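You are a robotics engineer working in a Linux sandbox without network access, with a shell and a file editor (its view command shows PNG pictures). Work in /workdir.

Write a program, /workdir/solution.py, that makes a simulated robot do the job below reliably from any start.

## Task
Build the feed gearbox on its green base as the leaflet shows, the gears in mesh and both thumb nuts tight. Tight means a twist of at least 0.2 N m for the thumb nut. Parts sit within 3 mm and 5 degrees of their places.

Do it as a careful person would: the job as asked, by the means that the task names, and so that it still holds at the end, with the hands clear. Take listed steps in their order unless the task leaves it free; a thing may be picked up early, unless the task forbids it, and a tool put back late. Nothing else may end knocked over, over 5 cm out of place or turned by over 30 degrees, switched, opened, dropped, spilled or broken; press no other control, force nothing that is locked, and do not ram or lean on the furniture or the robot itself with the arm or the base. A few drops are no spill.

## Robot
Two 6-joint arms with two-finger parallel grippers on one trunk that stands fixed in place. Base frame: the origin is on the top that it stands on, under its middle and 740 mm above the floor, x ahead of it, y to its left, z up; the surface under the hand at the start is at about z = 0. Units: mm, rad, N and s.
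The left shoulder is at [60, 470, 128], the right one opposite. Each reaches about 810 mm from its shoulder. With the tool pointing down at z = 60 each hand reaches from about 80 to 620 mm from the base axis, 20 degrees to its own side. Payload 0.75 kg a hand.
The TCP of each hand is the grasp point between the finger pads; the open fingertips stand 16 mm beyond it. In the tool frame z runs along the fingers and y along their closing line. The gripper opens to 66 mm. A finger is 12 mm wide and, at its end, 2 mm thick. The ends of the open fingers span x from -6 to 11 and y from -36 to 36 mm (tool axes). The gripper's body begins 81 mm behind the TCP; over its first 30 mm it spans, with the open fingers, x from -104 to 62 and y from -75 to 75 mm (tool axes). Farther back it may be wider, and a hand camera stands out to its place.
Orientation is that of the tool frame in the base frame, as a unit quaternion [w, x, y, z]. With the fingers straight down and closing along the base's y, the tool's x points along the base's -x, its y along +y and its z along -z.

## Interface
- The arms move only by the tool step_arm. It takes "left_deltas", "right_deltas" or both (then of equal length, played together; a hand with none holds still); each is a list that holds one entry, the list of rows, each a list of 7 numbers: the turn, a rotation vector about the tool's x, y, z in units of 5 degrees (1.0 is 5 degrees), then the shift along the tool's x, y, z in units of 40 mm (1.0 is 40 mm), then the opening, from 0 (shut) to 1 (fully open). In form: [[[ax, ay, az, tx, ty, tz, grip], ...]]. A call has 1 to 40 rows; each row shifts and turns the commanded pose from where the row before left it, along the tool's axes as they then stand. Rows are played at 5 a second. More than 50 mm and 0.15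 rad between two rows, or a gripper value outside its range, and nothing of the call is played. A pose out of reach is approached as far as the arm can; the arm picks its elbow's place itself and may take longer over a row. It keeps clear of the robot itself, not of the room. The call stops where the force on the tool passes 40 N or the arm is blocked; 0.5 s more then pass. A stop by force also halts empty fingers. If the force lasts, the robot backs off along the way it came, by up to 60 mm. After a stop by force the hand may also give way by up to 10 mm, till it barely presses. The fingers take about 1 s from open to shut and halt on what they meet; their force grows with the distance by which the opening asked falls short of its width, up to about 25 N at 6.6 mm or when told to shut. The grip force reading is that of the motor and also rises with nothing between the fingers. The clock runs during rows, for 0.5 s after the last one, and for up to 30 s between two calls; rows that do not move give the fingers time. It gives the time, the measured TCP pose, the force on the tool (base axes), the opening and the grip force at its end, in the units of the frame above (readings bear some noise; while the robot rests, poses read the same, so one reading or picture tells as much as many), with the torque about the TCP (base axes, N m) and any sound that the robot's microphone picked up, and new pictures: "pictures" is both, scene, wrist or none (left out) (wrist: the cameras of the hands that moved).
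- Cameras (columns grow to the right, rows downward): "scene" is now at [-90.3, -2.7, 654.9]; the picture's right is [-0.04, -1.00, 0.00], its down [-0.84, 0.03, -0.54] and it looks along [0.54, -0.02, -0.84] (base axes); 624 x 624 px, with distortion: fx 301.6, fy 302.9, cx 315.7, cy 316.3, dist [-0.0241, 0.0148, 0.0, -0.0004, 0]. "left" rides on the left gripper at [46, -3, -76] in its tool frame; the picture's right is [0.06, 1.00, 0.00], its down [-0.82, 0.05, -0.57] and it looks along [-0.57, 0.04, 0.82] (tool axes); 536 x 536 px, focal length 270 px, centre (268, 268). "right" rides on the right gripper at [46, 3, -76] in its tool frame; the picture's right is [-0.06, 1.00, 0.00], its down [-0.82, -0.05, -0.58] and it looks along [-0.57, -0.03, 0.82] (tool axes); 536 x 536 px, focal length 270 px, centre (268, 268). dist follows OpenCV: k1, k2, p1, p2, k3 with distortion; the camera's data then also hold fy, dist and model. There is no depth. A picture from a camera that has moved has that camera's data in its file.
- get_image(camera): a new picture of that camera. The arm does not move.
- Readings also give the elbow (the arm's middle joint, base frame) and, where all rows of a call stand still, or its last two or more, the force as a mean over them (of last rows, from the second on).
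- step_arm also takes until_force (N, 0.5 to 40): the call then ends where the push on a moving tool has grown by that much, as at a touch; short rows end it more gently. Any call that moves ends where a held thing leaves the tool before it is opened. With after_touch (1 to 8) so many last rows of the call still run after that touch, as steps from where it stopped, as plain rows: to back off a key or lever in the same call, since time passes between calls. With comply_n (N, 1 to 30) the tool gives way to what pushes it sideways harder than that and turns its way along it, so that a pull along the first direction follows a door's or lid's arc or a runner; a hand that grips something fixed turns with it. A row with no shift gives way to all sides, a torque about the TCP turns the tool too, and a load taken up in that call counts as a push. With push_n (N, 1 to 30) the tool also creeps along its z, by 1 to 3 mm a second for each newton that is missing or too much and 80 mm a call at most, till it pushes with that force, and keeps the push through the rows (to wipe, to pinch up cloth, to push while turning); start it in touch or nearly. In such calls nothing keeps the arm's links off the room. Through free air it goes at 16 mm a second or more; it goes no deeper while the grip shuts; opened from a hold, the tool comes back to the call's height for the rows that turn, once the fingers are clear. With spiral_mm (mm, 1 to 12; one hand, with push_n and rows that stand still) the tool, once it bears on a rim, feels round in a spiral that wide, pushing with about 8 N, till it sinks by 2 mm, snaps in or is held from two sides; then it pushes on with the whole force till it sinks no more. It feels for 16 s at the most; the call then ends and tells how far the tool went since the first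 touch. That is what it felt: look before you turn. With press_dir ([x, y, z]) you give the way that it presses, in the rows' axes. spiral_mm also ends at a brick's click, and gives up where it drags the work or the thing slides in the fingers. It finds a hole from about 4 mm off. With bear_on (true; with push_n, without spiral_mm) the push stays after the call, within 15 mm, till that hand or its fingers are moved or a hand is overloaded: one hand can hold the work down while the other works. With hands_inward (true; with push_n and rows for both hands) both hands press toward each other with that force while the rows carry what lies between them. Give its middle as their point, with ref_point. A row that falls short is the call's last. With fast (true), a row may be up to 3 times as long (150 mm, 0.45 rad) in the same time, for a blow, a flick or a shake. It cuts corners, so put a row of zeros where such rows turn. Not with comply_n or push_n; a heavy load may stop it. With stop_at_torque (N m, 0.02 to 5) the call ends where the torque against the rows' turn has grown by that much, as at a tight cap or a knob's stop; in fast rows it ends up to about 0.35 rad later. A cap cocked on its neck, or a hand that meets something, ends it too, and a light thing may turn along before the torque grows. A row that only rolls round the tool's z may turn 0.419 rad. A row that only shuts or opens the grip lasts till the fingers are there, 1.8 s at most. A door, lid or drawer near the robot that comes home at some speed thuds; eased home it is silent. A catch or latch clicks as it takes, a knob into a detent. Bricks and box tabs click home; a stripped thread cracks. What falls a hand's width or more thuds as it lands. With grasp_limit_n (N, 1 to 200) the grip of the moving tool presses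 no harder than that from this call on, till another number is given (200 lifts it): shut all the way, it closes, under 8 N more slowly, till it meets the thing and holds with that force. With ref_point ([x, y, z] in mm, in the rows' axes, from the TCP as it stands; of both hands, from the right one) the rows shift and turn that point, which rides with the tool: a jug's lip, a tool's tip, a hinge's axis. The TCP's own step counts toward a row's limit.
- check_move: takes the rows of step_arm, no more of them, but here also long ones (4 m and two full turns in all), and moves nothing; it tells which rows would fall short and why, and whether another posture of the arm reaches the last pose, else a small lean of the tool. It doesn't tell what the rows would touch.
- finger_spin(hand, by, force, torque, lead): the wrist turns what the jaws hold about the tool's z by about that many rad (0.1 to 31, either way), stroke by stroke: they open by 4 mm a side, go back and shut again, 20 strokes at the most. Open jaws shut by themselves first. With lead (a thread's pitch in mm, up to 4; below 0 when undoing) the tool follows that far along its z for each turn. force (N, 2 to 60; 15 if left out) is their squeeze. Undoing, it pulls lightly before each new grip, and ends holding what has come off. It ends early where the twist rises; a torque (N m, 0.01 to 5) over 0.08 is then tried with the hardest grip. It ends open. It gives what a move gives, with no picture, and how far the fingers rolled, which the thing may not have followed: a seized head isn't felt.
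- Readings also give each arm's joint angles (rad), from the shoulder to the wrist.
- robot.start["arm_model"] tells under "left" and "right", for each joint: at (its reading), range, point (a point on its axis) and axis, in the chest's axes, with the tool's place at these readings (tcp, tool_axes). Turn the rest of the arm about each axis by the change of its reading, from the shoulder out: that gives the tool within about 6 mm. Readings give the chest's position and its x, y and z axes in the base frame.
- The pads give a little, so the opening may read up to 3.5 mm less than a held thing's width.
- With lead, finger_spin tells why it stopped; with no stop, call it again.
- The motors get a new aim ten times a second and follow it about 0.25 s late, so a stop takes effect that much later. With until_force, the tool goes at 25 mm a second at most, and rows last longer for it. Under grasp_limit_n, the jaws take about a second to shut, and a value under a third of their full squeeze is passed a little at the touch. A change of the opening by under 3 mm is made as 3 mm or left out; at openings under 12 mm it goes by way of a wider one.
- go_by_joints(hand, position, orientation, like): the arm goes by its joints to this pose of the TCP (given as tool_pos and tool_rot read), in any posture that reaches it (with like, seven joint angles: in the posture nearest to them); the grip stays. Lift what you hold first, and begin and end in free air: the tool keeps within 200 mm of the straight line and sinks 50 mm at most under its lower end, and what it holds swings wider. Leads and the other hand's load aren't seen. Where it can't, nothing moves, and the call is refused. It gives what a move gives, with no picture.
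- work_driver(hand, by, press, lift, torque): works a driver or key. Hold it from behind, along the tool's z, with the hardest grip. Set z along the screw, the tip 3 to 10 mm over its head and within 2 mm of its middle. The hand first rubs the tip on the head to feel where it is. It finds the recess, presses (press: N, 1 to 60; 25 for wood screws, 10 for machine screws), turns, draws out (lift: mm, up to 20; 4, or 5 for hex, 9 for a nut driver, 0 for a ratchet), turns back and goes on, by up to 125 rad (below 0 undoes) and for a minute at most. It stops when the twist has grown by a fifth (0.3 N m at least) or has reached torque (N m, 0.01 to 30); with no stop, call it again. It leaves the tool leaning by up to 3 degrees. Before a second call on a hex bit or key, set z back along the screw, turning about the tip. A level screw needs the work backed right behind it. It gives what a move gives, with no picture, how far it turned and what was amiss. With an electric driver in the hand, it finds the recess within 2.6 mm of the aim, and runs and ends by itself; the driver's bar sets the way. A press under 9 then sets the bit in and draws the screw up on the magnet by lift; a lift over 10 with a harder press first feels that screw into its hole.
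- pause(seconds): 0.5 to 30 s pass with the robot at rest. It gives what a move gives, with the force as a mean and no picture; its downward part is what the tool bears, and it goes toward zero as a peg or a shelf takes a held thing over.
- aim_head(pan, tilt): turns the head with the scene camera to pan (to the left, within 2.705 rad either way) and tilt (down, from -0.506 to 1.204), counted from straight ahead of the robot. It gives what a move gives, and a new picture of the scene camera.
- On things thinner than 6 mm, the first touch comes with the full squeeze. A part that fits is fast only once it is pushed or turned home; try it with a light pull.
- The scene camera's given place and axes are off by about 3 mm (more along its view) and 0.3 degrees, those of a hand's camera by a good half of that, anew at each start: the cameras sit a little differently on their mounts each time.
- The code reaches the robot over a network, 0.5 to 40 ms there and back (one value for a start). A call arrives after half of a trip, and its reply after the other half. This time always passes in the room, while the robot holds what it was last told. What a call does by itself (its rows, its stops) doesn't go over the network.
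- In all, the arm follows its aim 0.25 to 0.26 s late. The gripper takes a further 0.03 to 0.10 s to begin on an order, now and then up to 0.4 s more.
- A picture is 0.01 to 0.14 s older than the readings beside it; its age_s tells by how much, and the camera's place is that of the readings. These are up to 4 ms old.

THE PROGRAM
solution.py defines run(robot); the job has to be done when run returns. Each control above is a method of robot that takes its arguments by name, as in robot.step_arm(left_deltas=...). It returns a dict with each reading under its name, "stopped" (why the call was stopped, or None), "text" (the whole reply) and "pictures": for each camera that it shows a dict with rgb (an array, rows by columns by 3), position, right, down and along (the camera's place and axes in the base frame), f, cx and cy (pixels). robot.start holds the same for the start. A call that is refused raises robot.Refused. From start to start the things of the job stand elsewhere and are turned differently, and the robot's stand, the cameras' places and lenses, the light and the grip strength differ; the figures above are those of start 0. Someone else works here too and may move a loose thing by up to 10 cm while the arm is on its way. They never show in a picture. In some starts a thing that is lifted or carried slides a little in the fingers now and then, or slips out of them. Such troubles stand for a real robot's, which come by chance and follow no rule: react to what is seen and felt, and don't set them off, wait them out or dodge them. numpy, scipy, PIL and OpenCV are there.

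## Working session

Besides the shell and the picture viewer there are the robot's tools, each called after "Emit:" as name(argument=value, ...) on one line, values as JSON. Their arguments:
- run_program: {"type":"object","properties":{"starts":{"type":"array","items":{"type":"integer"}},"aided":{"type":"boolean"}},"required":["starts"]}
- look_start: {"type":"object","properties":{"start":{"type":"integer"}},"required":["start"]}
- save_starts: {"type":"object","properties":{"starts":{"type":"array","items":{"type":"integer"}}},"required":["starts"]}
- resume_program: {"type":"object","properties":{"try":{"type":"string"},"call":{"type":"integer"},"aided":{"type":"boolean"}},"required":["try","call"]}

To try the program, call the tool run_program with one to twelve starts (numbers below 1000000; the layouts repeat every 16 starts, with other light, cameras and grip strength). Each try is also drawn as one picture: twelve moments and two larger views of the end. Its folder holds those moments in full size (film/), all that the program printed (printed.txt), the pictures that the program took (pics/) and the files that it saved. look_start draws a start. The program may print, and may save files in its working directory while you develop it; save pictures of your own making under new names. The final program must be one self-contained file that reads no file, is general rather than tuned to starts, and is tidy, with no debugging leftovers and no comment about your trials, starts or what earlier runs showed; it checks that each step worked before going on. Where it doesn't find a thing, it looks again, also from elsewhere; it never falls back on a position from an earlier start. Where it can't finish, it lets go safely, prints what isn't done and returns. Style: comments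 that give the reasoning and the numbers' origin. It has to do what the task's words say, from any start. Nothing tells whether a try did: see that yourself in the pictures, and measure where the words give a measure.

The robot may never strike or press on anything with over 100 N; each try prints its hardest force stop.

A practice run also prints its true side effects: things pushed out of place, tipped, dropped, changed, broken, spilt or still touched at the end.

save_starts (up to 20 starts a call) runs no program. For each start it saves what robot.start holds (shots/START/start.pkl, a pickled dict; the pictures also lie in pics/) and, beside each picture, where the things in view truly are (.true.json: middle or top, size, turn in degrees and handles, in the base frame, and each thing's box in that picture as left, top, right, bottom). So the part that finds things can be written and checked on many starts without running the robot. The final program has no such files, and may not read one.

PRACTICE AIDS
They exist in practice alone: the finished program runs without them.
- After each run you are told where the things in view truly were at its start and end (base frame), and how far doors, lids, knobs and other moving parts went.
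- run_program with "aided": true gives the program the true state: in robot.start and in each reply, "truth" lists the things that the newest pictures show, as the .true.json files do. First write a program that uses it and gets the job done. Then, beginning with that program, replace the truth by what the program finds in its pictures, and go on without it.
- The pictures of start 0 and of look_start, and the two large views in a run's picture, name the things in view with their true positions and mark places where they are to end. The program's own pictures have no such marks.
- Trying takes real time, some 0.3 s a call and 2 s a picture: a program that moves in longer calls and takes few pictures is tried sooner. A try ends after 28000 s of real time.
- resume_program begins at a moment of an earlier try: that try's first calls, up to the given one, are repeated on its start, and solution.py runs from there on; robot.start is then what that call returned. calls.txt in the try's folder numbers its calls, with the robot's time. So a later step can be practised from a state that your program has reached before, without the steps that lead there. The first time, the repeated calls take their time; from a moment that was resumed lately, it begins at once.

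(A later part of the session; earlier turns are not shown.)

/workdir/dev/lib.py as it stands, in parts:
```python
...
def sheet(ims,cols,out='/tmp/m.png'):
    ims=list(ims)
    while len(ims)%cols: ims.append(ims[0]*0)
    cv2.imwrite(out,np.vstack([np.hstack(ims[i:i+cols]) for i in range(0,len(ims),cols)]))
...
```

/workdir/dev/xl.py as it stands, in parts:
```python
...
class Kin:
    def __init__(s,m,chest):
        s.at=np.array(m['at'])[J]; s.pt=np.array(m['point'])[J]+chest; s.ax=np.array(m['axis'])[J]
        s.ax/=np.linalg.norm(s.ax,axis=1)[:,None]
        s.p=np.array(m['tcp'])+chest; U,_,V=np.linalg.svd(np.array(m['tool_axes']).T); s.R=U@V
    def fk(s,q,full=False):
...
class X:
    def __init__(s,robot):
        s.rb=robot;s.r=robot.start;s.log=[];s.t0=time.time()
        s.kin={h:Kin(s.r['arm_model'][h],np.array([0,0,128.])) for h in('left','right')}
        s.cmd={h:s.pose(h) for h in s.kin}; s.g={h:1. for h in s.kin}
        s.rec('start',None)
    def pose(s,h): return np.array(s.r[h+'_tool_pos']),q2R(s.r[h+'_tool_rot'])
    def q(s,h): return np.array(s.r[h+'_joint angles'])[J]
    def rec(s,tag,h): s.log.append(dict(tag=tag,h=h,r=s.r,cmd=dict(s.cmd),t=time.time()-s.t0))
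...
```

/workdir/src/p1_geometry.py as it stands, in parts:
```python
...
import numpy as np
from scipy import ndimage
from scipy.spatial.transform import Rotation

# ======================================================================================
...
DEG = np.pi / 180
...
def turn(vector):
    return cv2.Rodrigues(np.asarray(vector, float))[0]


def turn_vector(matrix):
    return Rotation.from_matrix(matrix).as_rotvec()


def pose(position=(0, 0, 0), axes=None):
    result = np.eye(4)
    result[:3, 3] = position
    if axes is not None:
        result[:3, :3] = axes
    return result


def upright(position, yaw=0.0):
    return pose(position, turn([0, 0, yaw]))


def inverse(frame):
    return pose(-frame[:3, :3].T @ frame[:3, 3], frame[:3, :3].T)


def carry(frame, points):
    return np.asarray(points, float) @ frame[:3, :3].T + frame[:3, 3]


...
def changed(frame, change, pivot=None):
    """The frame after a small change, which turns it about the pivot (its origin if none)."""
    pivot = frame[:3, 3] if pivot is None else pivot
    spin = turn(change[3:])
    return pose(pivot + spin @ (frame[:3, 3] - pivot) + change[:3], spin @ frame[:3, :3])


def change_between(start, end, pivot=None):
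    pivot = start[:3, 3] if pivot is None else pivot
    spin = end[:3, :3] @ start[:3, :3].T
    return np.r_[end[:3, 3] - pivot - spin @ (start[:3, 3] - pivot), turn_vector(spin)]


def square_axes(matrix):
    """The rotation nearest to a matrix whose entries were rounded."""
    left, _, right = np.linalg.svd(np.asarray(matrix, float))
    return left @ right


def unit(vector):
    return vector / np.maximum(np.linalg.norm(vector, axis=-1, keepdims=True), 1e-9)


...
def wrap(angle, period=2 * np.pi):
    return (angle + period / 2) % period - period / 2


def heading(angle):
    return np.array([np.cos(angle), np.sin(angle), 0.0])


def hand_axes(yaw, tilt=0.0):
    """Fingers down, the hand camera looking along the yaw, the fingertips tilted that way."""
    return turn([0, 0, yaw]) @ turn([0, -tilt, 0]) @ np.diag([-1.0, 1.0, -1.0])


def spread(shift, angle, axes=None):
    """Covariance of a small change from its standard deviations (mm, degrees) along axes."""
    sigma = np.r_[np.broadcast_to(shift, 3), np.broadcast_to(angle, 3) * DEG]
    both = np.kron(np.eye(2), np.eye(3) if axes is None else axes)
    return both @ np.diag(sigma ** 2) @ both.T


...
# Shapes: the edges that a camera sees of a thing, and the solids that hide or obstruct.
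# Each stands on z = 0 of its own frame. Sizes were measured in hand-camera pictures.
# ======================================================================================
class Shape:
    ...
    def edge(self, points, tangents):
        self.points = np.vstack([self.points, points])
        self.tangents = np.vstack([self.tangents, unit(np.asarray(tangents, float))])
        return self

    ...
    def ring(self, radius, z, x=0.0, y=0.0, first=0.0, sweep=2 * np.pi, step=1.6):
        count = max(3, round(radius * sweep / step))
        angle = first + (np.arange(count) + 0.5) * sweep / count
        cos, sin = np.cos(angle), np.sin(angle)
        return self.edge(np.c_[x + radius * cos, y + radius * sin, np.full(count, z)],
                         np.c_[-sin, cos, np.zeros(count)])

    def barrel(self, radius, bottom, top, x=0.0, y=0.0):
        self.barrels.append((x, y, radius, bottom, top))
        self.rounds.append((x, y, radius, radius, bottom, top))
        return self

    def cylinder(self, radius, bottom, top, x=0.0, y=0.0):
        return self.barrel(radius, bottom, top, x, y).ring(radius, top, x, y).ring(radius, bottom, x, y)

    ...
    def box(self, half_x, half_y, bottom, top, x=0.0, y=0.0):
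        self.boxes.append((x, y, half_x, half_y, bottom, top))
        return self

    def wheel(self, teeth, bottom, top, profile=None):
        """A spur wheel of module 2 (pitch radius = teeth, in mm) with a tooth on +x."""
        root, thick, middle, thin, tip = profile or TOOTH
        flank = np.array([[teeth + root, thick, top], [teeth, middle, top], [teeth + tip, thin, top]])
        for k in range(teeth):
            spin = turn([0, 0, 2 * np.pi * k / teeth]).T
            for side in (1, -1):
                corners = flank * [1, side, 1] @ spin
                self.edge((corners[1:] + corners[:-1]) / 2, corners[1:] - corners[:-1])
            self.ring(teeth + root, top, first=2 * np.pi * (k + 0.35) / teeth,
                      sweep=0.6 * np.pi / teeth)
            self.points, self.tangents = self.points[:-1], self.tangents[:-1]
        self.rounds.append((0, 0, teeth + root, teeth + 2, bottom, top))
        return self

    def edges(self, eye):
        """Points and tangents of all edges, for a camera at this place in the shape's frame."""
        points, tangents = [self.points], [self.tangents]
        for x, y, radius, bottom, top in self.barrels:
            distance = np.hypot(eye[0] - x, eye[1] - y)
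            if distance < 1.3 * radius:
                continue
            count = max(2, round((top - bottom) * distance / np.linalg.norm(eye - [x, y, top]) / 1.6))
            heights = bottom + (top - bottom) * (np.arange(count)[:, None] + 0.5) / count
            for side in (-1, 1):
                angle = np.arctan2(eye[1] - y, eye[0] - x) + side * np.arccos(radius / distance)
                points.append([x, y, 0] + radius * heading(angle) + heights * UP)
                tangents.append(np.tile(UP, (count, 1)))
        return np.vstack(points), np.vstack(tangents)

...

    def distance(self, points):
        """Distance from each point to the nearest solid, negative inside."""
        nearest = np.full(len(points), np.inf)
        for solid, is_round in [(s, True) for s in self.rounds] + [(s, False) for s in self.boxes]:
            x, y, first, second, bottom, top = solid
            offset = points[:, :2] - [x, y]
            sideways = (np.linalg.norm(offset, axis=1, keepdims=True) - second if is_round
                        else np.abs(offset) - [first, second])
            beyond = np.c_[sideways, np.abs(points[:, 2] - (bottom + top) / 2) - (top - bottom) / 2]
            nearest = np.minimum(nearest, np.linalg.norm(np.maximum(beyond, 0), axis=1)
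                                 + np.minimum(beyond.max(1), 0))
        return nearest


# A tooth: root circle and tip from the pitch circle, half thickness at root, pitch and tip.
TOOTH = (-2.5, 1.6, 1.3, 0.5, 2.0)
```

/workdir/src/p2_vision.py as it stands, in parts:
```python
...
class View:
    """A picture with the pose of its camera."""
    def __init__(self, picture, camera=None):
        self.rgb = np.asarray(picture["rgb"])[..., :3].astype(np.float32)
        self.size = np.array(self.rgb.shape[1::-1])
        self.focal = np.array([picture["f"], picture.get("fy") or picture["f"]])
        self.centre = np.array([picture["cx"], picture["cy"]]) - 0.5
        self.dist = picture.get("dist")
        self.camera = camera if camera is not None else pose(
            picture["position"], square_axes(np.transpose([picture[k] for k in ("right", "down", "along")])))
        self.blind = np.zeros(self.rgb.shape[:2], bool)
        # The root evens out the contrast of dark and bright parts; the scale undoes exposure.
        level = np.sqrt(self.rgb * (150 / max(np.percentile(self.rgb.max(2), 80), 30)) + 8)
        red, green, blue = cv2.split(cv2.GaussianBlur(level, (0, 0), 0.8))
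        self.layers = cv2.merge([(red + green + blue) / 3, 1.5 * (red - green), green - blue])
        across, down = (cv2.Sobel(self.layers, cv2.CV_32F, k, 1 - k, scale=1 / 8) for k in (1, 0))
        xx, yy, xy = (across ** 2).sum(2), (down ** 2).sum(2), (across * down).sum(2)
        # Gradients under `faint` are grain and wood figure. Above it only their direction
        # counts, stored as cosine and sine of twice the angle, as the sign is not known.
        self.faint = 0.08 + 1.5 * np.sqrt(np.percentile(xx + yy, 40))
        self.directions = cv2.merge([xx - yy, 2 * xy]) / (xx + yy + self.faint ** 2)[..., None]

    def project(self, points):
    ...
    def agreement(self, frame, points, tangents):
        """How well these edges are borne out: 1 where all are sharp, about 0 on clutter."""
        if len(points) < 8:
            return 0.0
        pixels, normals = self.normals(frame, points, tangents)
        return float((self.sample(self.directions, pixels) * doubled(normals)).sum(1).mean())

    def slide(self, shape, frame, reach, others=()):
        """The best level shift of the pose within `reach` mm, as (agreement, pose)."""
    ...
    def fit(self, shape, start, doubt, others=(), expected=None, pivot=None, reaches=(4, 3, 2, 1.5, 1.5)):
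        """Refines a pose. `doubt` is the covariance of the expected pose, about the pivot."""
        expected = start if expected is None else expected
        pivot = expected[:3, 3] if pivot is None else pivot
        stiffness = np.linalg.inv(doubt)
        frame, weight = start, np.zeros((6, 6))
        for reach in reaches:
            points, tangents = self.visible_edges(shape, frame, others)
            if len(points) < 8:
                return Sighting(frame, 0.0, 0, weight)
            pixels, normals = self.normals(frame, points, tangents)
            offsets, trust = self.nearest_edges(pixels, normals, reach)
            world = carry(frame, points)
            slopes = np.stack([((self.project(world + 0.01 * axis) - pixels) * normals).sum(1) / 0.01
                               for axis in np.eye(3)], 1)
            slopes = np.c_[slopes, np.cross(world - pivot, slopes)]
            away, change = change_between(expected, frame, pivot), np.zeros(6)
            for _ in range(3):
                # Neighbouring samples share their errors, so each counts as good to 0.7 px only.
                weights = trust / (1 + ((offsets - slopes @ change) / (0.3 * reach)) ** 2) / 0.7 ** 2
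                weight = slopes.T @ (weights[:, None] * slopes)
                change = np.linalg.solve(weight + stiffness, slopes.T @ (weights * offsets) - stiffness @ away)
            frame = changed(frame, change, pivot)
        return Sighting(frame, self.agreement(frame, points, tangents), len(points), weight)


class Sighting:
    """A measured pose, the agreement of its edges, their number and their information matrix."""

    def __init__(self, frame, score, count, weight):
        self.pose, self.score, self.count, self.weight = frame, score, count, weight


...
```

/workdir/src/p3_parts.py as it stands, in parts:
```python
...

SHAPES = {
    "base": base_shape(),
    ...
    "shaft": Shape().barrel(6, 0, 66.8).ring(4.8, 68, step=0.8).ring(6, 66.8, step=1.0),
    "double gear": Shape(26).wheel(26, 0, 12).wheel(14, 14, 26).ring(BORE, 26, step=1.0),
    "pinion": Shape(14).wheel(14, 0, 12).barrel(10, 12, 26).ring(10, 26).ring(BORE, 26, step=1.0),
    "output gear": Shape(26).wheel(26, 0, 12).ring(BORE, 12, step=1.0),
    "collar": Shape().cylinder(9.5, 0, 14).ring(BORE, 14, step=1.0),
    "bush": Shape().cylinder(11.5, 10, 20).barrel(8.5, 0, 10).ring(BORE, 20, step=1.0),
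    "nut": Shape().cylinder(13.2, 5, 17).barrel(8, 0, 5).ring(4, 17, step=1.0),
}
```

View /tmp/m.png

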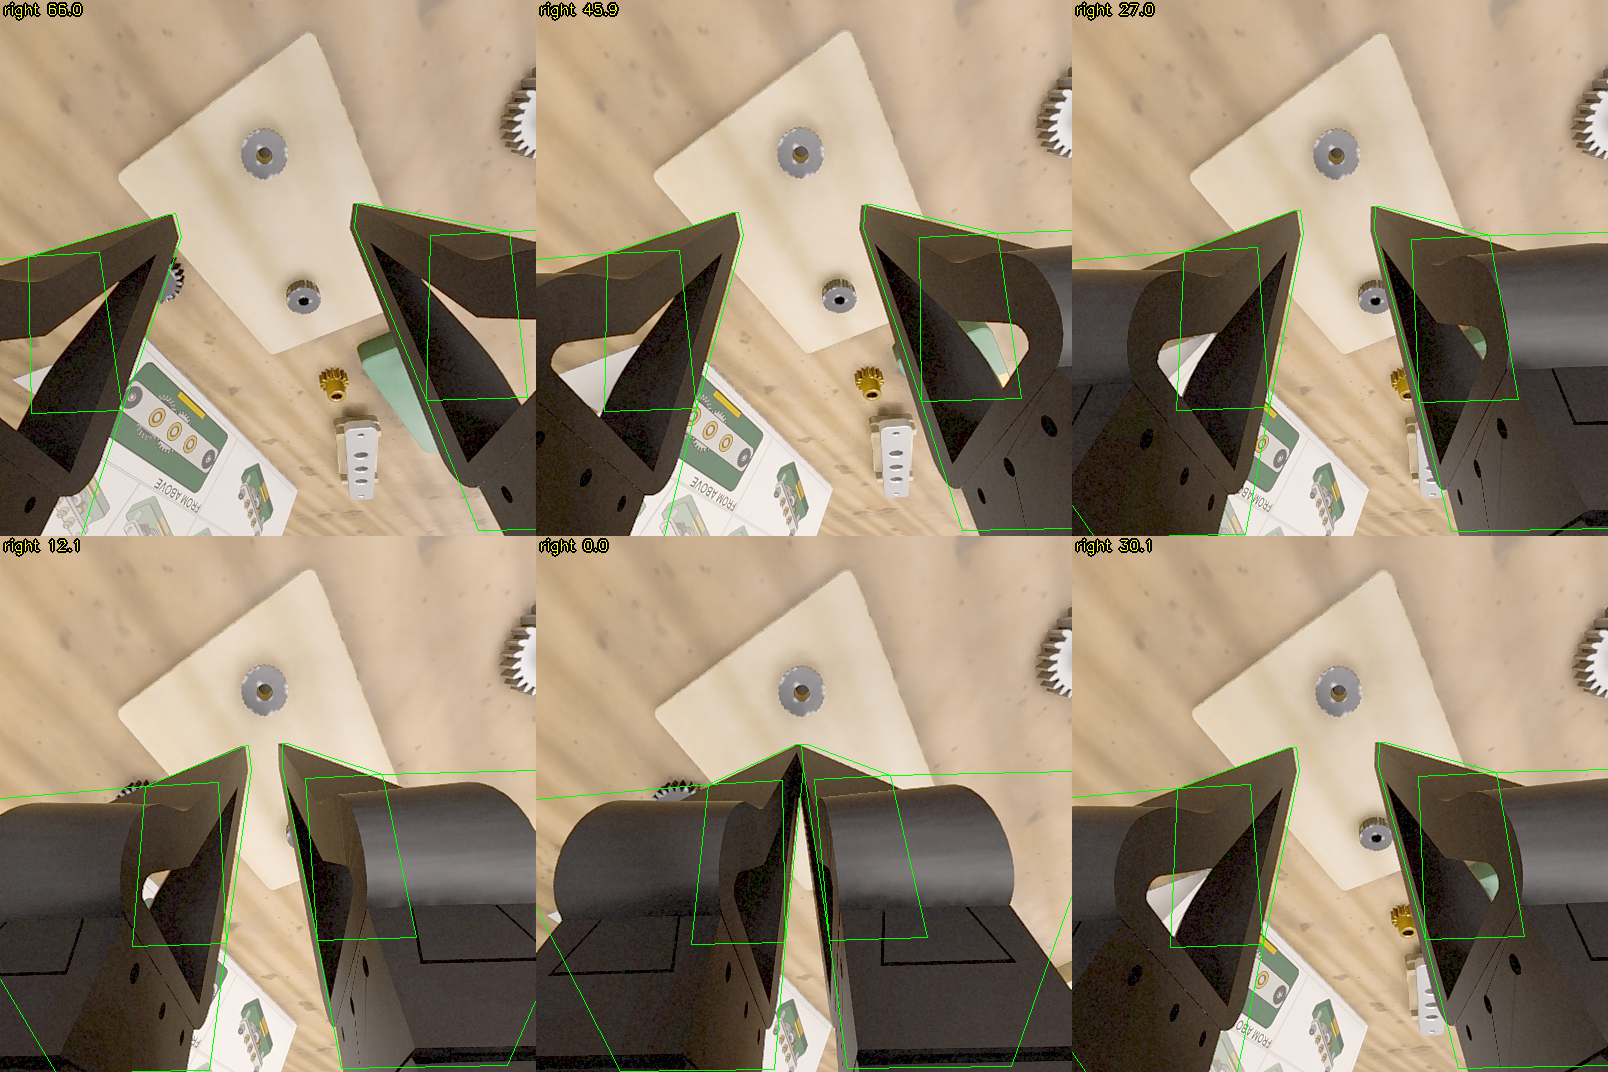

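```bash
cd /workdir; python3 - <<'EOF'
import re
s=open('src/p1_geometry.py').read()
a=s.index('    def wheel(self'); b=s.index('    def edges(self')
s=s[:a]+'''    def wheel(self, teeth, bottom, top, first=0.0):
        """A spur wheel of module 2, so that its pitch radius in mm equals its number of teeth."""
        flank = np.array([[teeth - 2.3, 1.15, top], [teeth - 0.3, 1.3, top], [teeth + 1.9, 0.4, top]])
        for k in range(teeth):
            angle = first + 2 * np.pi * k / teeth
            for side in (1, -1):
                corners = flank * [1, side, 1] @ turn([0, 0, angle]).T
                self.edge((corners[1:] + corners[:-1]) / 2, corners[1:] - corners[:-1])
            self.ring(teeth - 2.5, top, first=angle + 0.7 * np.pi / teeth, sweep=0.6 * np.pi / teeth)
        self.rounds.append((0, 0, teeth - 2.5, teeth + 2, bottom, top))
        return self

'''+s[b:]
s=s.replace("count = max(3, round(radius * sweep / step))","count = max(2, round(radius * sweep / step))")
s=s[:s.index('\n\n# A tooth: root')]
open('src/p1_geometry.py','w').write(s)
s=open('src/p3_parts.py').read()
s=s.replace('Shape(26).wheel(26, 0, 12).wheel(14, 14, 26)','Shape(26).wheel(26, 0, 12, np.pi / 26).wheel(14, 14, 26)').replace('Shape(26).wheel(26, 0, 12).ring','Shape(26).wheel(26, 0, 12, np.pi / 26).ring')
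s=s.replace('''    "nut": Shape().cylinder(13.2, 5, 17).barrel(8, 0, 5).ring(4, 17, step=1.0),
''','''    "nut": Shape().cylinder(13.2, 5, 17).barrel(8, 0, 5).ring(4.3, 17, step=1.0),
    "rack": Shape().outline(85, 60, 4, 20).box(85, 60, 0, 20),
    "board": Shape().outline(105, 75, 4, 10).box(105, 75, 0, 10),
    "rest": Shape().box(80, 28, 0, 20),
''')
open('src/p3_parts.py','w').write(s)
EOF
cat > src/p4_arm.py <<'EOF'


# ======================================================================================
# The hand, in the tool frame. A finger's points give y from the face of its pad outward;
# they were measured in the hand camera's pictures, the body is that of the data sheet.
# ======================================================================================

FULL_GAP = 66.0
TIP = np.array([2.5, 0.0, 16.0])    # the middle between the fingertips
FINGER_EDGES = np.array([[(5.5, -0.06, 16), (-1, -0.06, 16)], [(-2.71, 0.26, 12.6), (-21.73, 5.58, -39.4)],
                         [(9.09, 2.54, 12.6), (16.19, 20.14, -24.4)]])
FINGER_OUTLINE = np.array([(7.5, 2, 16), (7.5, 0, 16), (-2, 0, 16), (-22, 5.6, -40), (-30, 7.5, -62),
                           (-30, 90, -62), (30, 60, -50), (16.2, 20.1, -24.4)])


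def both_fingers(points, gap):
    return [(points + [0, gap / 2, 0]) * [1, side, 1] for side in (1, -1)]


def finger_shape(gap):
    shape = Shape()
    for start, end in np.vstack(both_fingers(FINGER_EDGES, gap)):
        shape.line(start, end, 1.5)
    return shape


def hand_points(gap):
    """Points on the fingers, the body with its camera and the wrist, to test for room."""
    finger = [(x, y, 16 - h) for h in (0, 5, 11, 18, 27, 38, 52, 66, 82)
              for x in np.linspace(-3 - 0.36 * h, 8 + 0.3 * h, 3 + h // 30) for y in (0.09 * h, 2 + 0.48 * h)]
    body = [(x, y, z) for x in np.linspace(-104, 62, 9) for y in np.linspace(-75, 75, 7) for z in (-81, -111)
            if z == -81 or abs(y) == 75 or x in (-104, 62)]
    camera = [(x, y, -68) for x in (40, 66) for y in (-20, 0, 20)]
    wrist = [(55 * np.cos(a), 55 * np.sin(a), z) for a in np.arange(8) * np.pi / 4 for z in (-150, -190, -235)]
    return np.vstack(both_fingers(np.array(finger), gap) + [body, camera, wrist])


# ======================================================================================
# An arm: where it truly is for what it reads, and how to bring it to a true pose.
# ======================================================================================

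JOINTS = [0, 1, 3, 4, 5, 6]         # the readings list a seventh joint that never moves


class Arm:
    # Errors that are calibrated, with their expected sizes: the joints' zeros (rad), their
    # bending under gravity (rad per N m), the foot's place and the camera's mount (mm, rad).
    ZEROS, BENDS, FOOT, MOUNT = np.s_[:6], np.s_[6:12], np.s_[12:15], np.s_[15:]
    SIZES = np.r_[[2.5 * DEG] * 6, [0.003] * 6, 5, 5, 1.5, [2.0] * 3, [0.2 * DEG] * 3]

    def __init__(self, robot, side):
        self.robot, self.side = robot, side
        model, chest = robot.start["arm_model"][side], np.array(robot.start["chest position"])
        self.zero = np.array(model["at"])[JOINTS]
        self.limits = np.array(model["range"])[JOINTS].T
        self.origins = np.array(model["point"])[JOINTS] + chest
        self.axes = unit(np.array(model["axis"])[JOINTS])
        self.rest = pose(model["tcp"] + chest, square_axes(np.transpose(model["tool_axes"])))
        self.shoulder = self.origins[1]
        self.mount = pose([46, -3 if side == "left" else 3, -76],
                          (inverse(self.rest) @ View(robot.start["pictures"][side]).camera)[:3, :3])
        self.errors = np.zeros(len(self.SIZES))
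        self.sightings = []
        self.opening = FULL_GAP
        self.slack = np.zeros(6)
        self.note(robot.start)
        self.command = self.chain(self.angles)[0]

    # ---------------------------------------------------------------- kinematics

    def chain(self, angles):
        """Tool poses, and the joints' origins and axes, for one set of angles or many."""
        turns = np.asarray(angles) - self.zero
        frame = np.broadcast_to(np.eye(4), turns.shape[:-1] + (4, 4))
        origins, axes = [], []
        for k, (origin, axis) in enumerate(zip(self.origins, self.axes)):
            origins.append(frame[..., :3, :3] @ origin + frame[..., :3, 3])
            axes.append(frame[..., :3, :3] @ axis)
            twist = np.zeros((4, 4))
            twist[:3, :3], twist[:3, 3] = np.cross(np.eye(3), axis), np.cross(origin, axis)
            angle = turns[..., k, None, None]
            frame = frame @ (np.eye(4) + np.sin(angle) * twist + (1 - np.cos(angle)) * (twist @ twist))
        return frame @ self.rest, np.stack(origins, -2), np.stack(axes, -2)

    def jacobian(self, angles):
        tool, origins, axes = self.chain(angles)
        return tool, np.concatenate([np.cross(axes, tool[..., None, :3, 3] - origins), axes], -1).swapaxes(-1, -2)

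    def solve(self, targets, guess=None):
        """Joint angles for tool poses, elbow up, and whether they get there."""
        if guess is None:
            # Waist toward the target, a middle reach, and the roll that gives the target's yaw.
            waist = self.bearing(targets[..., :3, 3]) - self.bearing(self.rest[:3, 3])
            yaw = np.arctan2(-targets[..., 0, 1], targets[..., 1, 1])
            guess = np.tile([0, 0.4, 1.2, 0, 1.4, 0], waist.shape + (1,))
            guess[..., 0] = self.zero[0] + waist * self.axes[0, 2]
            guess[..., 5] = wrap(self.zero[5] + (yaw - waist) * self.axes[5, 2])
        angles = np.array(np.broadcast_to(guess, targets.shape[:-2] + (6,)))
        scale = np.array([1, 1, 1, 200, 200, 200])
        for _ in range(20):
            tool, slopes = self.jacobian(angles)
            spin = np.cross(tool[..., :3, :3], targets[..., :3, :3], axis=-2).sum(-1) / 2
            miss = np.concatenate([targets[..., :3, 3] - tool[..., :3, 3], spin], -1) * scale
            if np.abs(miss).max() < 0.005:
                break
            slopes = (slopes * scale[:, None]).swapaxes(-1, -2)
            step = np.linalg.solve(slopes @ slopes.swapaxes(-1, -2) + 25 * np.eye(6), slopes @ miss[..., None])[..., 0]
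            angles += step / np.maximum(np.abs(step).max(-1, keepdims=True) / 0.4, 1)
        return angles, np.abs(miss).max(-1) < 0.5

    def bearing(self, points):
        return np.arctan2(points[..., 1] - self.shoulder[1], points[..., 0] - self.shoulder[0])

    def loads(self, angles):
        """Gravity's torque on each joint (N m), from rough masses at elbow, wrist and hand."""
        tool, origins, axes = self.chain(angles)
        hand = tool[..., :3, 3] - 100 * tool[..., :3, 2]
        torque = np.zeros(np.shape(angles))
        for place, newtons, joints in [(origins[..., 2, :], 8, 2), (origins[..., 4, :], 7, 4), (hand, 8, 6)]:
            torque[..., :joints] -= newtons / 1000 * np.cross(axes, place[..., None, :] - origins)[..., :joints, 2]
        return torque

    # ---------------------------------------------------------------- calibration

    def true_tool(self, angles, errors=None):
        errors = self.errors if errors is None else errors
        tool = self.chain(angles + errors[self.ZEROS] + errors[self.BENDS] * self.loads(angles))[0]
        tool[..., :3, 3] += errors[self.FOOT]
        return tool

    def true_mount(self, errors=None):
        return changed(self.mount, (self.errors if errors is None else errors)[self.MOUNT])

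    def angles_for(self, targets, guess=None):
        """What the joints have to read for the tool to be truly at these poses."""
        targets = np.array(targets)
        targets[..., :3, 3] -= self.errors[self.FOOT]
        angles, reached = self.solve(targets, guess)
        return angles - self.errors[self.ZEROS] - self.errors[self.BENDS] * self.loads(angles), reached

    @property
    def tool(self):
        return self.true_tool(self.angles)

    # ---------------------------------------------------------------- moving

    def note(self, reply):
        self.reply = reply
        w, x, y, z = reply[self.side + "_tool_rot"]
        read = pose(reply[self.side + "_tool_pos"], Rotation.from_quat([x, y, z, w]).as_matrix())
        # The pose is read more finely than the joints, so the angles are worked back from it.
        self.angles = self.solve(read, np.array(reply[self.side + "_joint angles"])[JOINTS])[0]
        self.gap = reply[self.side + "_finger_gap"]
        return reply

    def play(self, commands, **options):
        """Sends commanded poses as rows, 40 to a call, until they are done or stopped."""
        for first in range(0, len(commands), 40):
            rows = []
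            for command in commands[first:first + 40]:
                step = inverse(self.command) @ command
                rows.append([*(turn_vector(step[:3, :3]) / (5 * DEG)).tolist(), *(step[:3, 3] / 40).tolist(),
                             float(self.opening / FULL_GAP)])
                self.command = command
            last = first + 40 >= len(commands)
            call = options if last else {k: v for k, v in options.items() if k != "pictures"}
            reply = self.note(self.robot.step_arm(**{self.side + "_deltas": [rows]}, **call))
            if reply["stopped"]:
                break
        return reply

    def dead_band(self, angles):
        """How far each joint's command has to lead it to overcome its friction (rad)."""
        reach = np.hypot(*(self.chain(angles)[0][:2, 3] - self.shoulder[:2]))
        return np.array([4.5, 1.5 + 0.019 * reach, 7.5, 2, 2, 4]) / 1000

    def follow(self, path, rest=1, **options):
        """Moves the joints through these readings. The command keeps the lead that it has now
        against gravity, and crosses a joint's dead band where that joint turns back."""
        lead = self.solve(self.command, self.angles)[0] - self.angles - self.slack
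        commands, before = [], self.angles
        for angles in path:
            band = self.dead_band(angles)
            self.slack = np.clip(self.slack + 15 * (angles - before), -band, band)
            commands.append(self.chain(angles + lead + self.slack)[0])
            before = angles
        return self.play(self.in_steps(commands) + commands[-1:] * rest, **options)

    def in_steps(self, commands):
        """Divides what is too long for a row (50 mm, 0.15 rad)."""
        result = [self.command]
        for command in commands:
            start, change = result[-1], change_between(result[-1], command)
            count = int(max(np.linalg.norm(change[:3]) / 48, np.linalg.norm(change[3:]) / 0.145)) + 1
            result += [changed(start, change * (k + 1) / count) for k in range(count)]
        return result[1:]

    def line(self, target, step=25.0, start=None):
        """Readings along a straight line to a true pose, `step` mm a row."""
        start = self.angles if start is None else start
        first = self.true_tool(start)
        change = change_between(first, target)
        count = int(max(np.linalg.norm(change[:3]), 300 * np.linalg.norm(change[3:])) / step) + 1
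        return self.angles_for([changed(first, change * (k + 1) / count) for k in range(count)], start)[0]

    def arc(self, start, end):
        """Readings for a sweep by the joints, with the height changing evenly."""
        first, last = self.true_tool(start), self.true_tool(end)
        count = int(max(np.linalg.norm(last[:3, 3] - first[:3, 3]) / 36, np.abs(end - start).max() / 0.125)) + 1
        share = np.arange(1, count + 1) / count
        angles = start + share[:, None] * (end - start)
        tools = self.true_tool(angles)
        tools[:, 2, 3] = first[2, 3] + share * (last[2, 3] - first[2, 3])
        level, reached = self.angles_for(tools, angles)
        return np.where(reached[:, None], level, angles)

    def look(self):
        """The hand camera's picture, taken with the last move if there is one."""
        picture = (self.reply.get("pictures") or {}).get(self.side)
        if picture is None or self.reply is self.robot.start:
            picture = self.robot.get_image(camera=self.side)["pictures"][self.side]
        view = View(picture, self.true_mount())
        blind = np.zeros(view.blind.shape, np.uint8)
        cv2.fillPoly(blind, [view.project(outline).astype(np.int32)
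                             for outline in both_fingers(FINGER_OUTLINE, self.gap)], 1)
        view.blind = cv2.dilate(blind, np.ones((7, 7), np.uint8)) > 0
        view.camera = self.tool @ view.camera
        return view
EOF
cat > /tmp/t5.py <<'EOF'
exec(open('/workdir/dev/lib.py').read())
class R: start=pickle.load(open('/workdir/shots/1/start.pkl','rb'))
for side in('left','right'):
    a=Arm(R,side)
    print(a.angles,a.zero,a.loads(a.angles),turn_vector(a.mount[:3,:3]))
    rng=np.random.default_rng(0);T=[];rr=[]
    for i in range(600):
        r=rng.uniform(130,590);az=rng.uniform(-.2,1.7)*(1 if side=='right' else -1);dy=rng.uniform(-2.9,2.9)
        T.append(pose(a.shoulder*[1,1,0]+r*heading(az)+[0,0,rng.uniform(10,150)],hand_axes(az+dy,rng.choice([0,0,.3,-.3]))));rr.append((r,dy))
    T=np.array(T);t=time.time();q,ok=a.solve(T);print(time.time()-t,ok.mean());rr=np.array(rr)
    print(q[ok].min(0),q[ok].max(0)); print(np.sort(rr[~ok,0])[:10]); print(np.abs(a.chain(q[ok])[0]-T[ok]).max())
print(hand_points(30).shape)
EOF
python3 /tmp/t5.py
```

```text
[0.94 0.47 0.96 0.   1.74 0.93] [0.94 0.47 0.96 0.   1.74 0.93] [ 0.    8.76  4.44 -0.   -0.02  0.  ] [-0.49 -0.46  1.46]
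0.028635740280151367 0.9633333333333334
[-0.4  -1.    0.3  -0.48  0.44 -2.92] [2.01 1.13 2.93 0.45 1.94 2.91]
[537.64 540.76 550.02 559.53 560.13 562.6  565.99 570.87 571.91 576.05]
3.659295089164516e-12
[0.87 0.09 1.43 0.   1.64 0.87] [0.87 0.09 1.43 0.   1.64 0.87] [ 0.    6.49  4.48 -0.   -0.01  0.  ] [-0.47 -0.5   1.57]
0.027552366256713867 0.9633333333333334
[-0.39 -1.    0.3  -0.45  0.44 -2.91] [1.88 1.14 2.93 0.48 1.94 2.91]
[537.64 540.76 550.02 559.53 560.13 562.6  565.99 570.87 571.91 576.05]
1.949729266925715e-11
(253, 3)
```

```bash
cd /workdir; python3 - <<'EOF'
s=open('src/p1_geometry.py').read()
s=s.replace("from scipy import ndimage\n","from scipy import ndimage\nfrom scipy.optimize import least_squares\n")
s=s.replace('''    def distance(self, points):''','''    def corners(self):
        """Points round the top and bottom of every solid."""
        rims = [[x, y, z] + outer * heading(angle) for x, y, _, outer, *levels in self.rounds
                for z in levels for angle in np.arange(12) * np.pi / 6]
        sides = [[x + along * half_x, y + side * half_y, z] for x, y, half_x, half_y, *levels in self.boxes
                 for z in levels for side in (-1, 0, 1) for along in np.linspace(-1, 1, 15)]
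        return np.array(rims + sides)

    def distance(self, points):''')
open('src/p1_geometry.py','w').write(s)

s=open('src/p2_vision.py').read()
s=s.replace('''        return Sighting(frame, self.agreement(frame, points, tangents), len(points), weight)
''','''        return Sighting(frame, self.agreement(frame, points, tangents), len(points), weight)

    def locate(self, shape, expected, doubt, reach, yaws=(0.0,), others=(), reaches=(4, 3, 2, 1.5, 1.5)):
        """Searches within `reach` mm of the expected pose, turned by each yaw, and measures."""
        turned = [expected @ upright([0, 0, 0], yaw) for yaw in yaws]
        slid = sorted(((*self.slide(shape, frame, reach, others), frame) for frame in turned), key=lambda s: -s[0])
        return max((self.fit(shape, start, doubt, others, frame, start[:3, 3], reaches)
                    for _, start, frame in slid[:3]), key=lambda sighting: sighting.score)
''')
open('src/p2_vision.py','w').write(s)

s=open('src/p4_arm.py').read()
s=s.replace('''    # ---------------------------------------------------------------- moving
''','''    def learn(self, view, sighting, frame, doubt):
        """Refits the errors, with a new sighting of a thing whose pose is known within `doubt`."""
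        lever = np.eye(6)
        lever[:3, 3:] = np.cross(np.eye(3), view.camera[:3, 3] - sighting.pose[:3, 3])
        # Play in the gears leaves about 0.4 mm and 0.1 degrees that no calibration explains.
        covariance = np.linalg.inv(sighting.weight + 1e-3 * np.eye(6)) + doubt + lever @ spread(0.4, 0.1) @ lever.T
        self.sightings.append((self.angles, inverse(view.camera) @ sighting.pose, frame,
                               np.linalg.inv(np.linalg.cholesky(covariance))))
        angles, seen, known, whiten = (np.array(column) for column in zip(*self.sightings))

        def misfit(scaled):
            errors = scaled * self.SIZES
            found = self.true_tool(angles, errors) @ self.true_mount(errors) @ seen
            miss = np.c_[found[:, :3, 3] - known[:, :3, 3],
                         turn_vector(found[:, :3, :3] @ known[:, :3, :3].swapaxes(1, 2))]
            return np.r_[scaled, (whiten @ miss[..., None]).ravel()]

        self.errors = self.SIZES * least_squares(misfit, self.errors / self.SIZES, loss="soft_l1", f_scale=3).x

    def check_mount(self, view):
        """Where this picture of the open fingers puts the camera in the tool frame."""
        fingers = View(view.picture, self.mount)
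        found = fingers.fit(finger_shape(self.gap), np.eye(4), spread(2.0, 0.17), pivot=self.mount[:3, 3],
                            reaches=(8, 6, 4, 3, 2, 1.5))
        return change_between(self.mount, inverse(found.pose) @ self.mount), found.score

    # ---------------------------------------------------------------- moving
''')
a=s.index('def hand_points'); b=s.index('\n\n# ====',a)
s=s[:a]+'''def hand_points(gap):
    """Points on the fingers, the body with its camera and the wrist, and the room each needs:
    little at the fingertips, which are set with care, and more where the points lie wide apart."""
    finger = [(x, y, 16 - h) for h in (0, 5, 11, 18, 27, 38, 52, 66, 82)
              for x in np.linspace(-3 - 0.36 * h, 8 + 0.3 * h, 3 + h // 30) for y in (0.09 * h, 2 + 0.48 * h)]
    body = [(x, y, z) for x in np.linspace(-104, 62, 9) for y in np.linspace(-75, 75, 7) for z in (-81, -111)
            if z == -81 or abs(y) == 75 or x in (-104, 62)]
    camera = [(x, y, -68) for x in (40, 66) for y in (-20, 0, 20)]
    wrist = [(55 * np.cos(a), 55 * np.sin(a), z) for a in np.arange(8) * np.pi / 4 for z in (-150, -190, -235)]
    points = np.vstack(both_fingers(np.array(finger), gap) + [body, camera, wrist])
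    return points, np.interp(points[:, 2], [-68, -50, 16], [8, 3, 1])
'''+s[b:]
open('src/p4_arm.py','w').write(s)
s=open('src/p2_vision.py').read()
s=s.replace('''        self.rgb = np.asarray(picture["rgb"])''','''        self.picture = picture
        self.rgb = np.asarray(picture["rgb"])''')
open('src/p2_vision.py','w').write(s)
EOF
cat > src/p5_room.py <<'EOF'


# ======================================================================================
# The room that the hands move in: what stands where, and routes that keep clear of it.
# ======================================================================================

class Thing:
    def __init__(self, kind, frame):
        self.kind, self.pose, self.shape = kind, frame, SHAPES[kind]
        self.size = np.linalg.norm(self.shape.corners(), axis=1).max()


def clearance(things, points):
    """Distance of each point from the nearest thing or the table, up to 40 mm."""
    flat = points.reshape(-1, 3)
    nearest = np.minimum(flat[:, 2], 40.0)
    for thing in things:
        close = ((flat - thing.pose[:3, 3]) ** 2).sum(1) < (thing.size + 40) ** 2
        if close.any():
            nearest[close] = np.minimum(nearest[close], thing.shape.distance(carry(inverse(thing.pose), flat[close])))
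    return nearest.reshape(points.shape[:-1])


def room_for_hand(things, tools, gap, load=None):
    """The least room to spare (mm) for the hand, and the points of its load, at each tool pose."""
    points, needs = hand_points(gap)
    if load is not None:
        points, needs = np.vstack([points, load]), np.r_[needs, np.ones(len(load))]
    return (clearance(things, points @ tools[..., :3, :3].swapaxes(-1, -2) + tools[..., None, :3, 3]) - needs).min(-1)


def within_reach(arm, tools):
    """Readings for these true poses, and whether they keep off the joints' limits, the
    stretched elbow and the straight wrist, where the arm can't be steered."""
    angles, reached = arm.angles_for(tools)
    inside = ((angles > arm.limits[0] + 0.15) & (angles < arm.limits[1] - 0.15)).all(-1)
    return angles, reached & inside & (angles[..., 2] > 0.45) & (angles[..., 4] > 0.3)


def route(arm, things, goal, load=None):
    """Readings that lead to the goal's: straight across if that is clear by 15 mm (or by
    what the ends have), else by way of points that lie higher or nearer to the shoulder."""
    ends = arm.true_tool(np.array([arm.angles, goal]))
    spare = room_for_hand(things, ends, arm.gap, load)
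    best = None
    for height, farthest in [(0, 900), (110, 900), (150, 900), (150, 500), (200, 450), (200, 330), (280, 330)]:
        vias = ends.copy()
        outward = (vias[:, :3, 3] - arm.shoulder) * [1, 1, 0]
        vias[:, :3, 3] -= unit(outward) * np.maximum(np.linalg.norm(outward, axis=1, keepdims=True) - farthest, 0)
        vias[:, 2, 3] = np.maximum(vias[:, 2, 3], height)
        (first, last), reached = arm.angles_for(vias, np.array([arm.angles, goal]))
        if not reached.all():
            continue
        legs = [leg for leg in [(arm.angles, first), (first, last), (last, goal)] if np.abs(leg[1] - leg[0]).max() > 1e-3]
        path = np.vstack([arm.arc(*leg) for leg in legs] or [goal])
        fine = np.vstack([path, (path + np.vstack([arm.angles, path[:-1]])) / 2])
        tools = arm.true_tool(fine)
        away = np.linalg.norm(tools[:, None, :3, 3] - ends[:, :3, 3], axis=2)
        lack = (np.minimum((spare + 0.2 * away).min(1) - 2, 15) - room_for_hand(things, tools, arm.gap, load)).max()
        if best is None or lack < best[0]:
            best = lack, path
        if lack <= 0:
            break
    if best is None or best[0] > 8:
        raise Trouble(f"the {arm.side} hand has no clear way")
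    return best[1]


class Trouble(Exception):
    """Something that a step could not overcome."""
EOF
python3 - <<'EOF'
s=open('/workdir/src/p3_parts.py').read()
s=s.replace('''    "rest": Shape().box(80, 28, 0, 20),
''','''    "rest": Shape().box(80, 28, 0, 20),
    "leaflet": leaflet_shape(),
    "pole": Shape().barrel(60, 0, 120).barrel(45, 120, 500, x=-15),
    "foot": Shape().barrel(105, 0, 25).barrel(70, 25, 170),
''')
s=s.replace('''SHAPES = {''','''def leaflet_shape():
    """A card 420 mm wide and 265 mm high that leans back from its front edge on the x axis."""
    shape = Shape()
    for bottom in range(0, 265, 25):
        front = 0.51 * bottom - 5
        shape.box(215, (195 - front) / 2, bottom, min(bottom + 25, 270), y=(195 + front) / 2)
    return shape


SHAPES = {''')
open('/workdir/src/p3_parts.py','w').write(s)
EOF
cat > dev/aid.py <<'EOF'
# development helpers: things from the true state
KINDS={'gear shaft':'shaft','flanged bush':'bush','small pinion':'pinion','double gear':'double gear','spacer collar':'collar','output gear':'output gear','bearing plate':'plate','thumb nut':'nut','plate rest':'rest','gear board':'board','gearbox base':'base','shaft board':'rack','leaflet':'leaflet'}
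def true_frame(t):
    F=upright([*t['centre'][:2],t['foot_top_z'][0]],t['yaw']*DEG)
    if t['name']=='leaflet': F=F@pose([0,-96.5,0])
    return F
def truth_list(r):
    t=r['truth']; return t['things'] if isinstance(t,dict) else t
EOF
python3 - <<'EOF'
import json,glob,pickle
for i in range(16):
    names={}
    for c in('scene','left','right'):
        for t in json.load(open(f'/workdir/shots/{i}/pics/000_{c}.true.json'))['things']: names[(t['name'],tuple(t['centre']))]=t
    ks=[k[0] for k in names]
    print(i,len(names),[n for n in('leaflet','shaft board','gearbox base','gear board','plate rest') if n not in ks],[(t['centre'][:2],t['yaw']) for t in names.values() if t['name']=='leaflet'])
EOF
```

```text
0 16 ['shaft board', 'gearbox base'] [([473.0, 192.0], -89.0)]
1 16 ['leaflet', 'shaft board'] []
2 16 ['leaflet', 'shaft board'] []
3 16 ['leaflet', 'gearbox base'] []
4 16 ['leaflet', 'shaft board'] []
5 16 ['shaft board', 'gear board'] [([584.0, -52.0], -90.0)]
6 16 ['gearbox base', 'plate rest'] [([513.0, -155.0], -91.0)]
7 16 ['leaflet', 'shaft board'] []
8 16 ['leaflet', 'shaft board'] []
9 16 ['shaft board', 'gearbox base'] [([596.0, 87.0], -77.0)]
10 16 ['leaflet', 'gear board'] []
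11 16 ['leaflet', 'shaft board'] []
12 16 ['leaflet', 'shaft board'] []
13 16 ['leaflet', 'shaft board'] []
14 16 ['shaft board', 'gearbox base'] [([573.0, -12.0], -103.0)]
15 16 ['shaft board', 'gear board'] [([527.0, 29.0], -86.0)]
```

```bash
cd /workdir; cat > solution.py <<'EOF'
exec(open('/workdir/dev/lib.py').read())
exec(open('/workdir/dev/aid.py').read())
def run(robot):
    arms=[Arm(robot,s) for s in('left','right')]
    for a in arms:
        b=a.bearing(a.tool[:3,3]); 
        via=a.angles_for(pose(a.shoulder*[1,1,0]+230*heading(b)+215*UP,hand_axes(b)))[0]
        goal=a.angles_for(pose(a.shoulder*[1,1,0]+[230,0,215],hand_axes(0)))[0]
        a.follow(np.vstack([a.arc(a.angles,via),a.arc(via,goal)]))
    out=[robot.start]
    for pan,tilt in[(0,1.0),(-0.35,1.1),(0.3,0.95)]:
        out.append(robot.aim_head(pan=pan,tilt=tilt))
    pickle.dump(out,open('survey.pkl','wb'))
EOF
```

```text
(no output)
```

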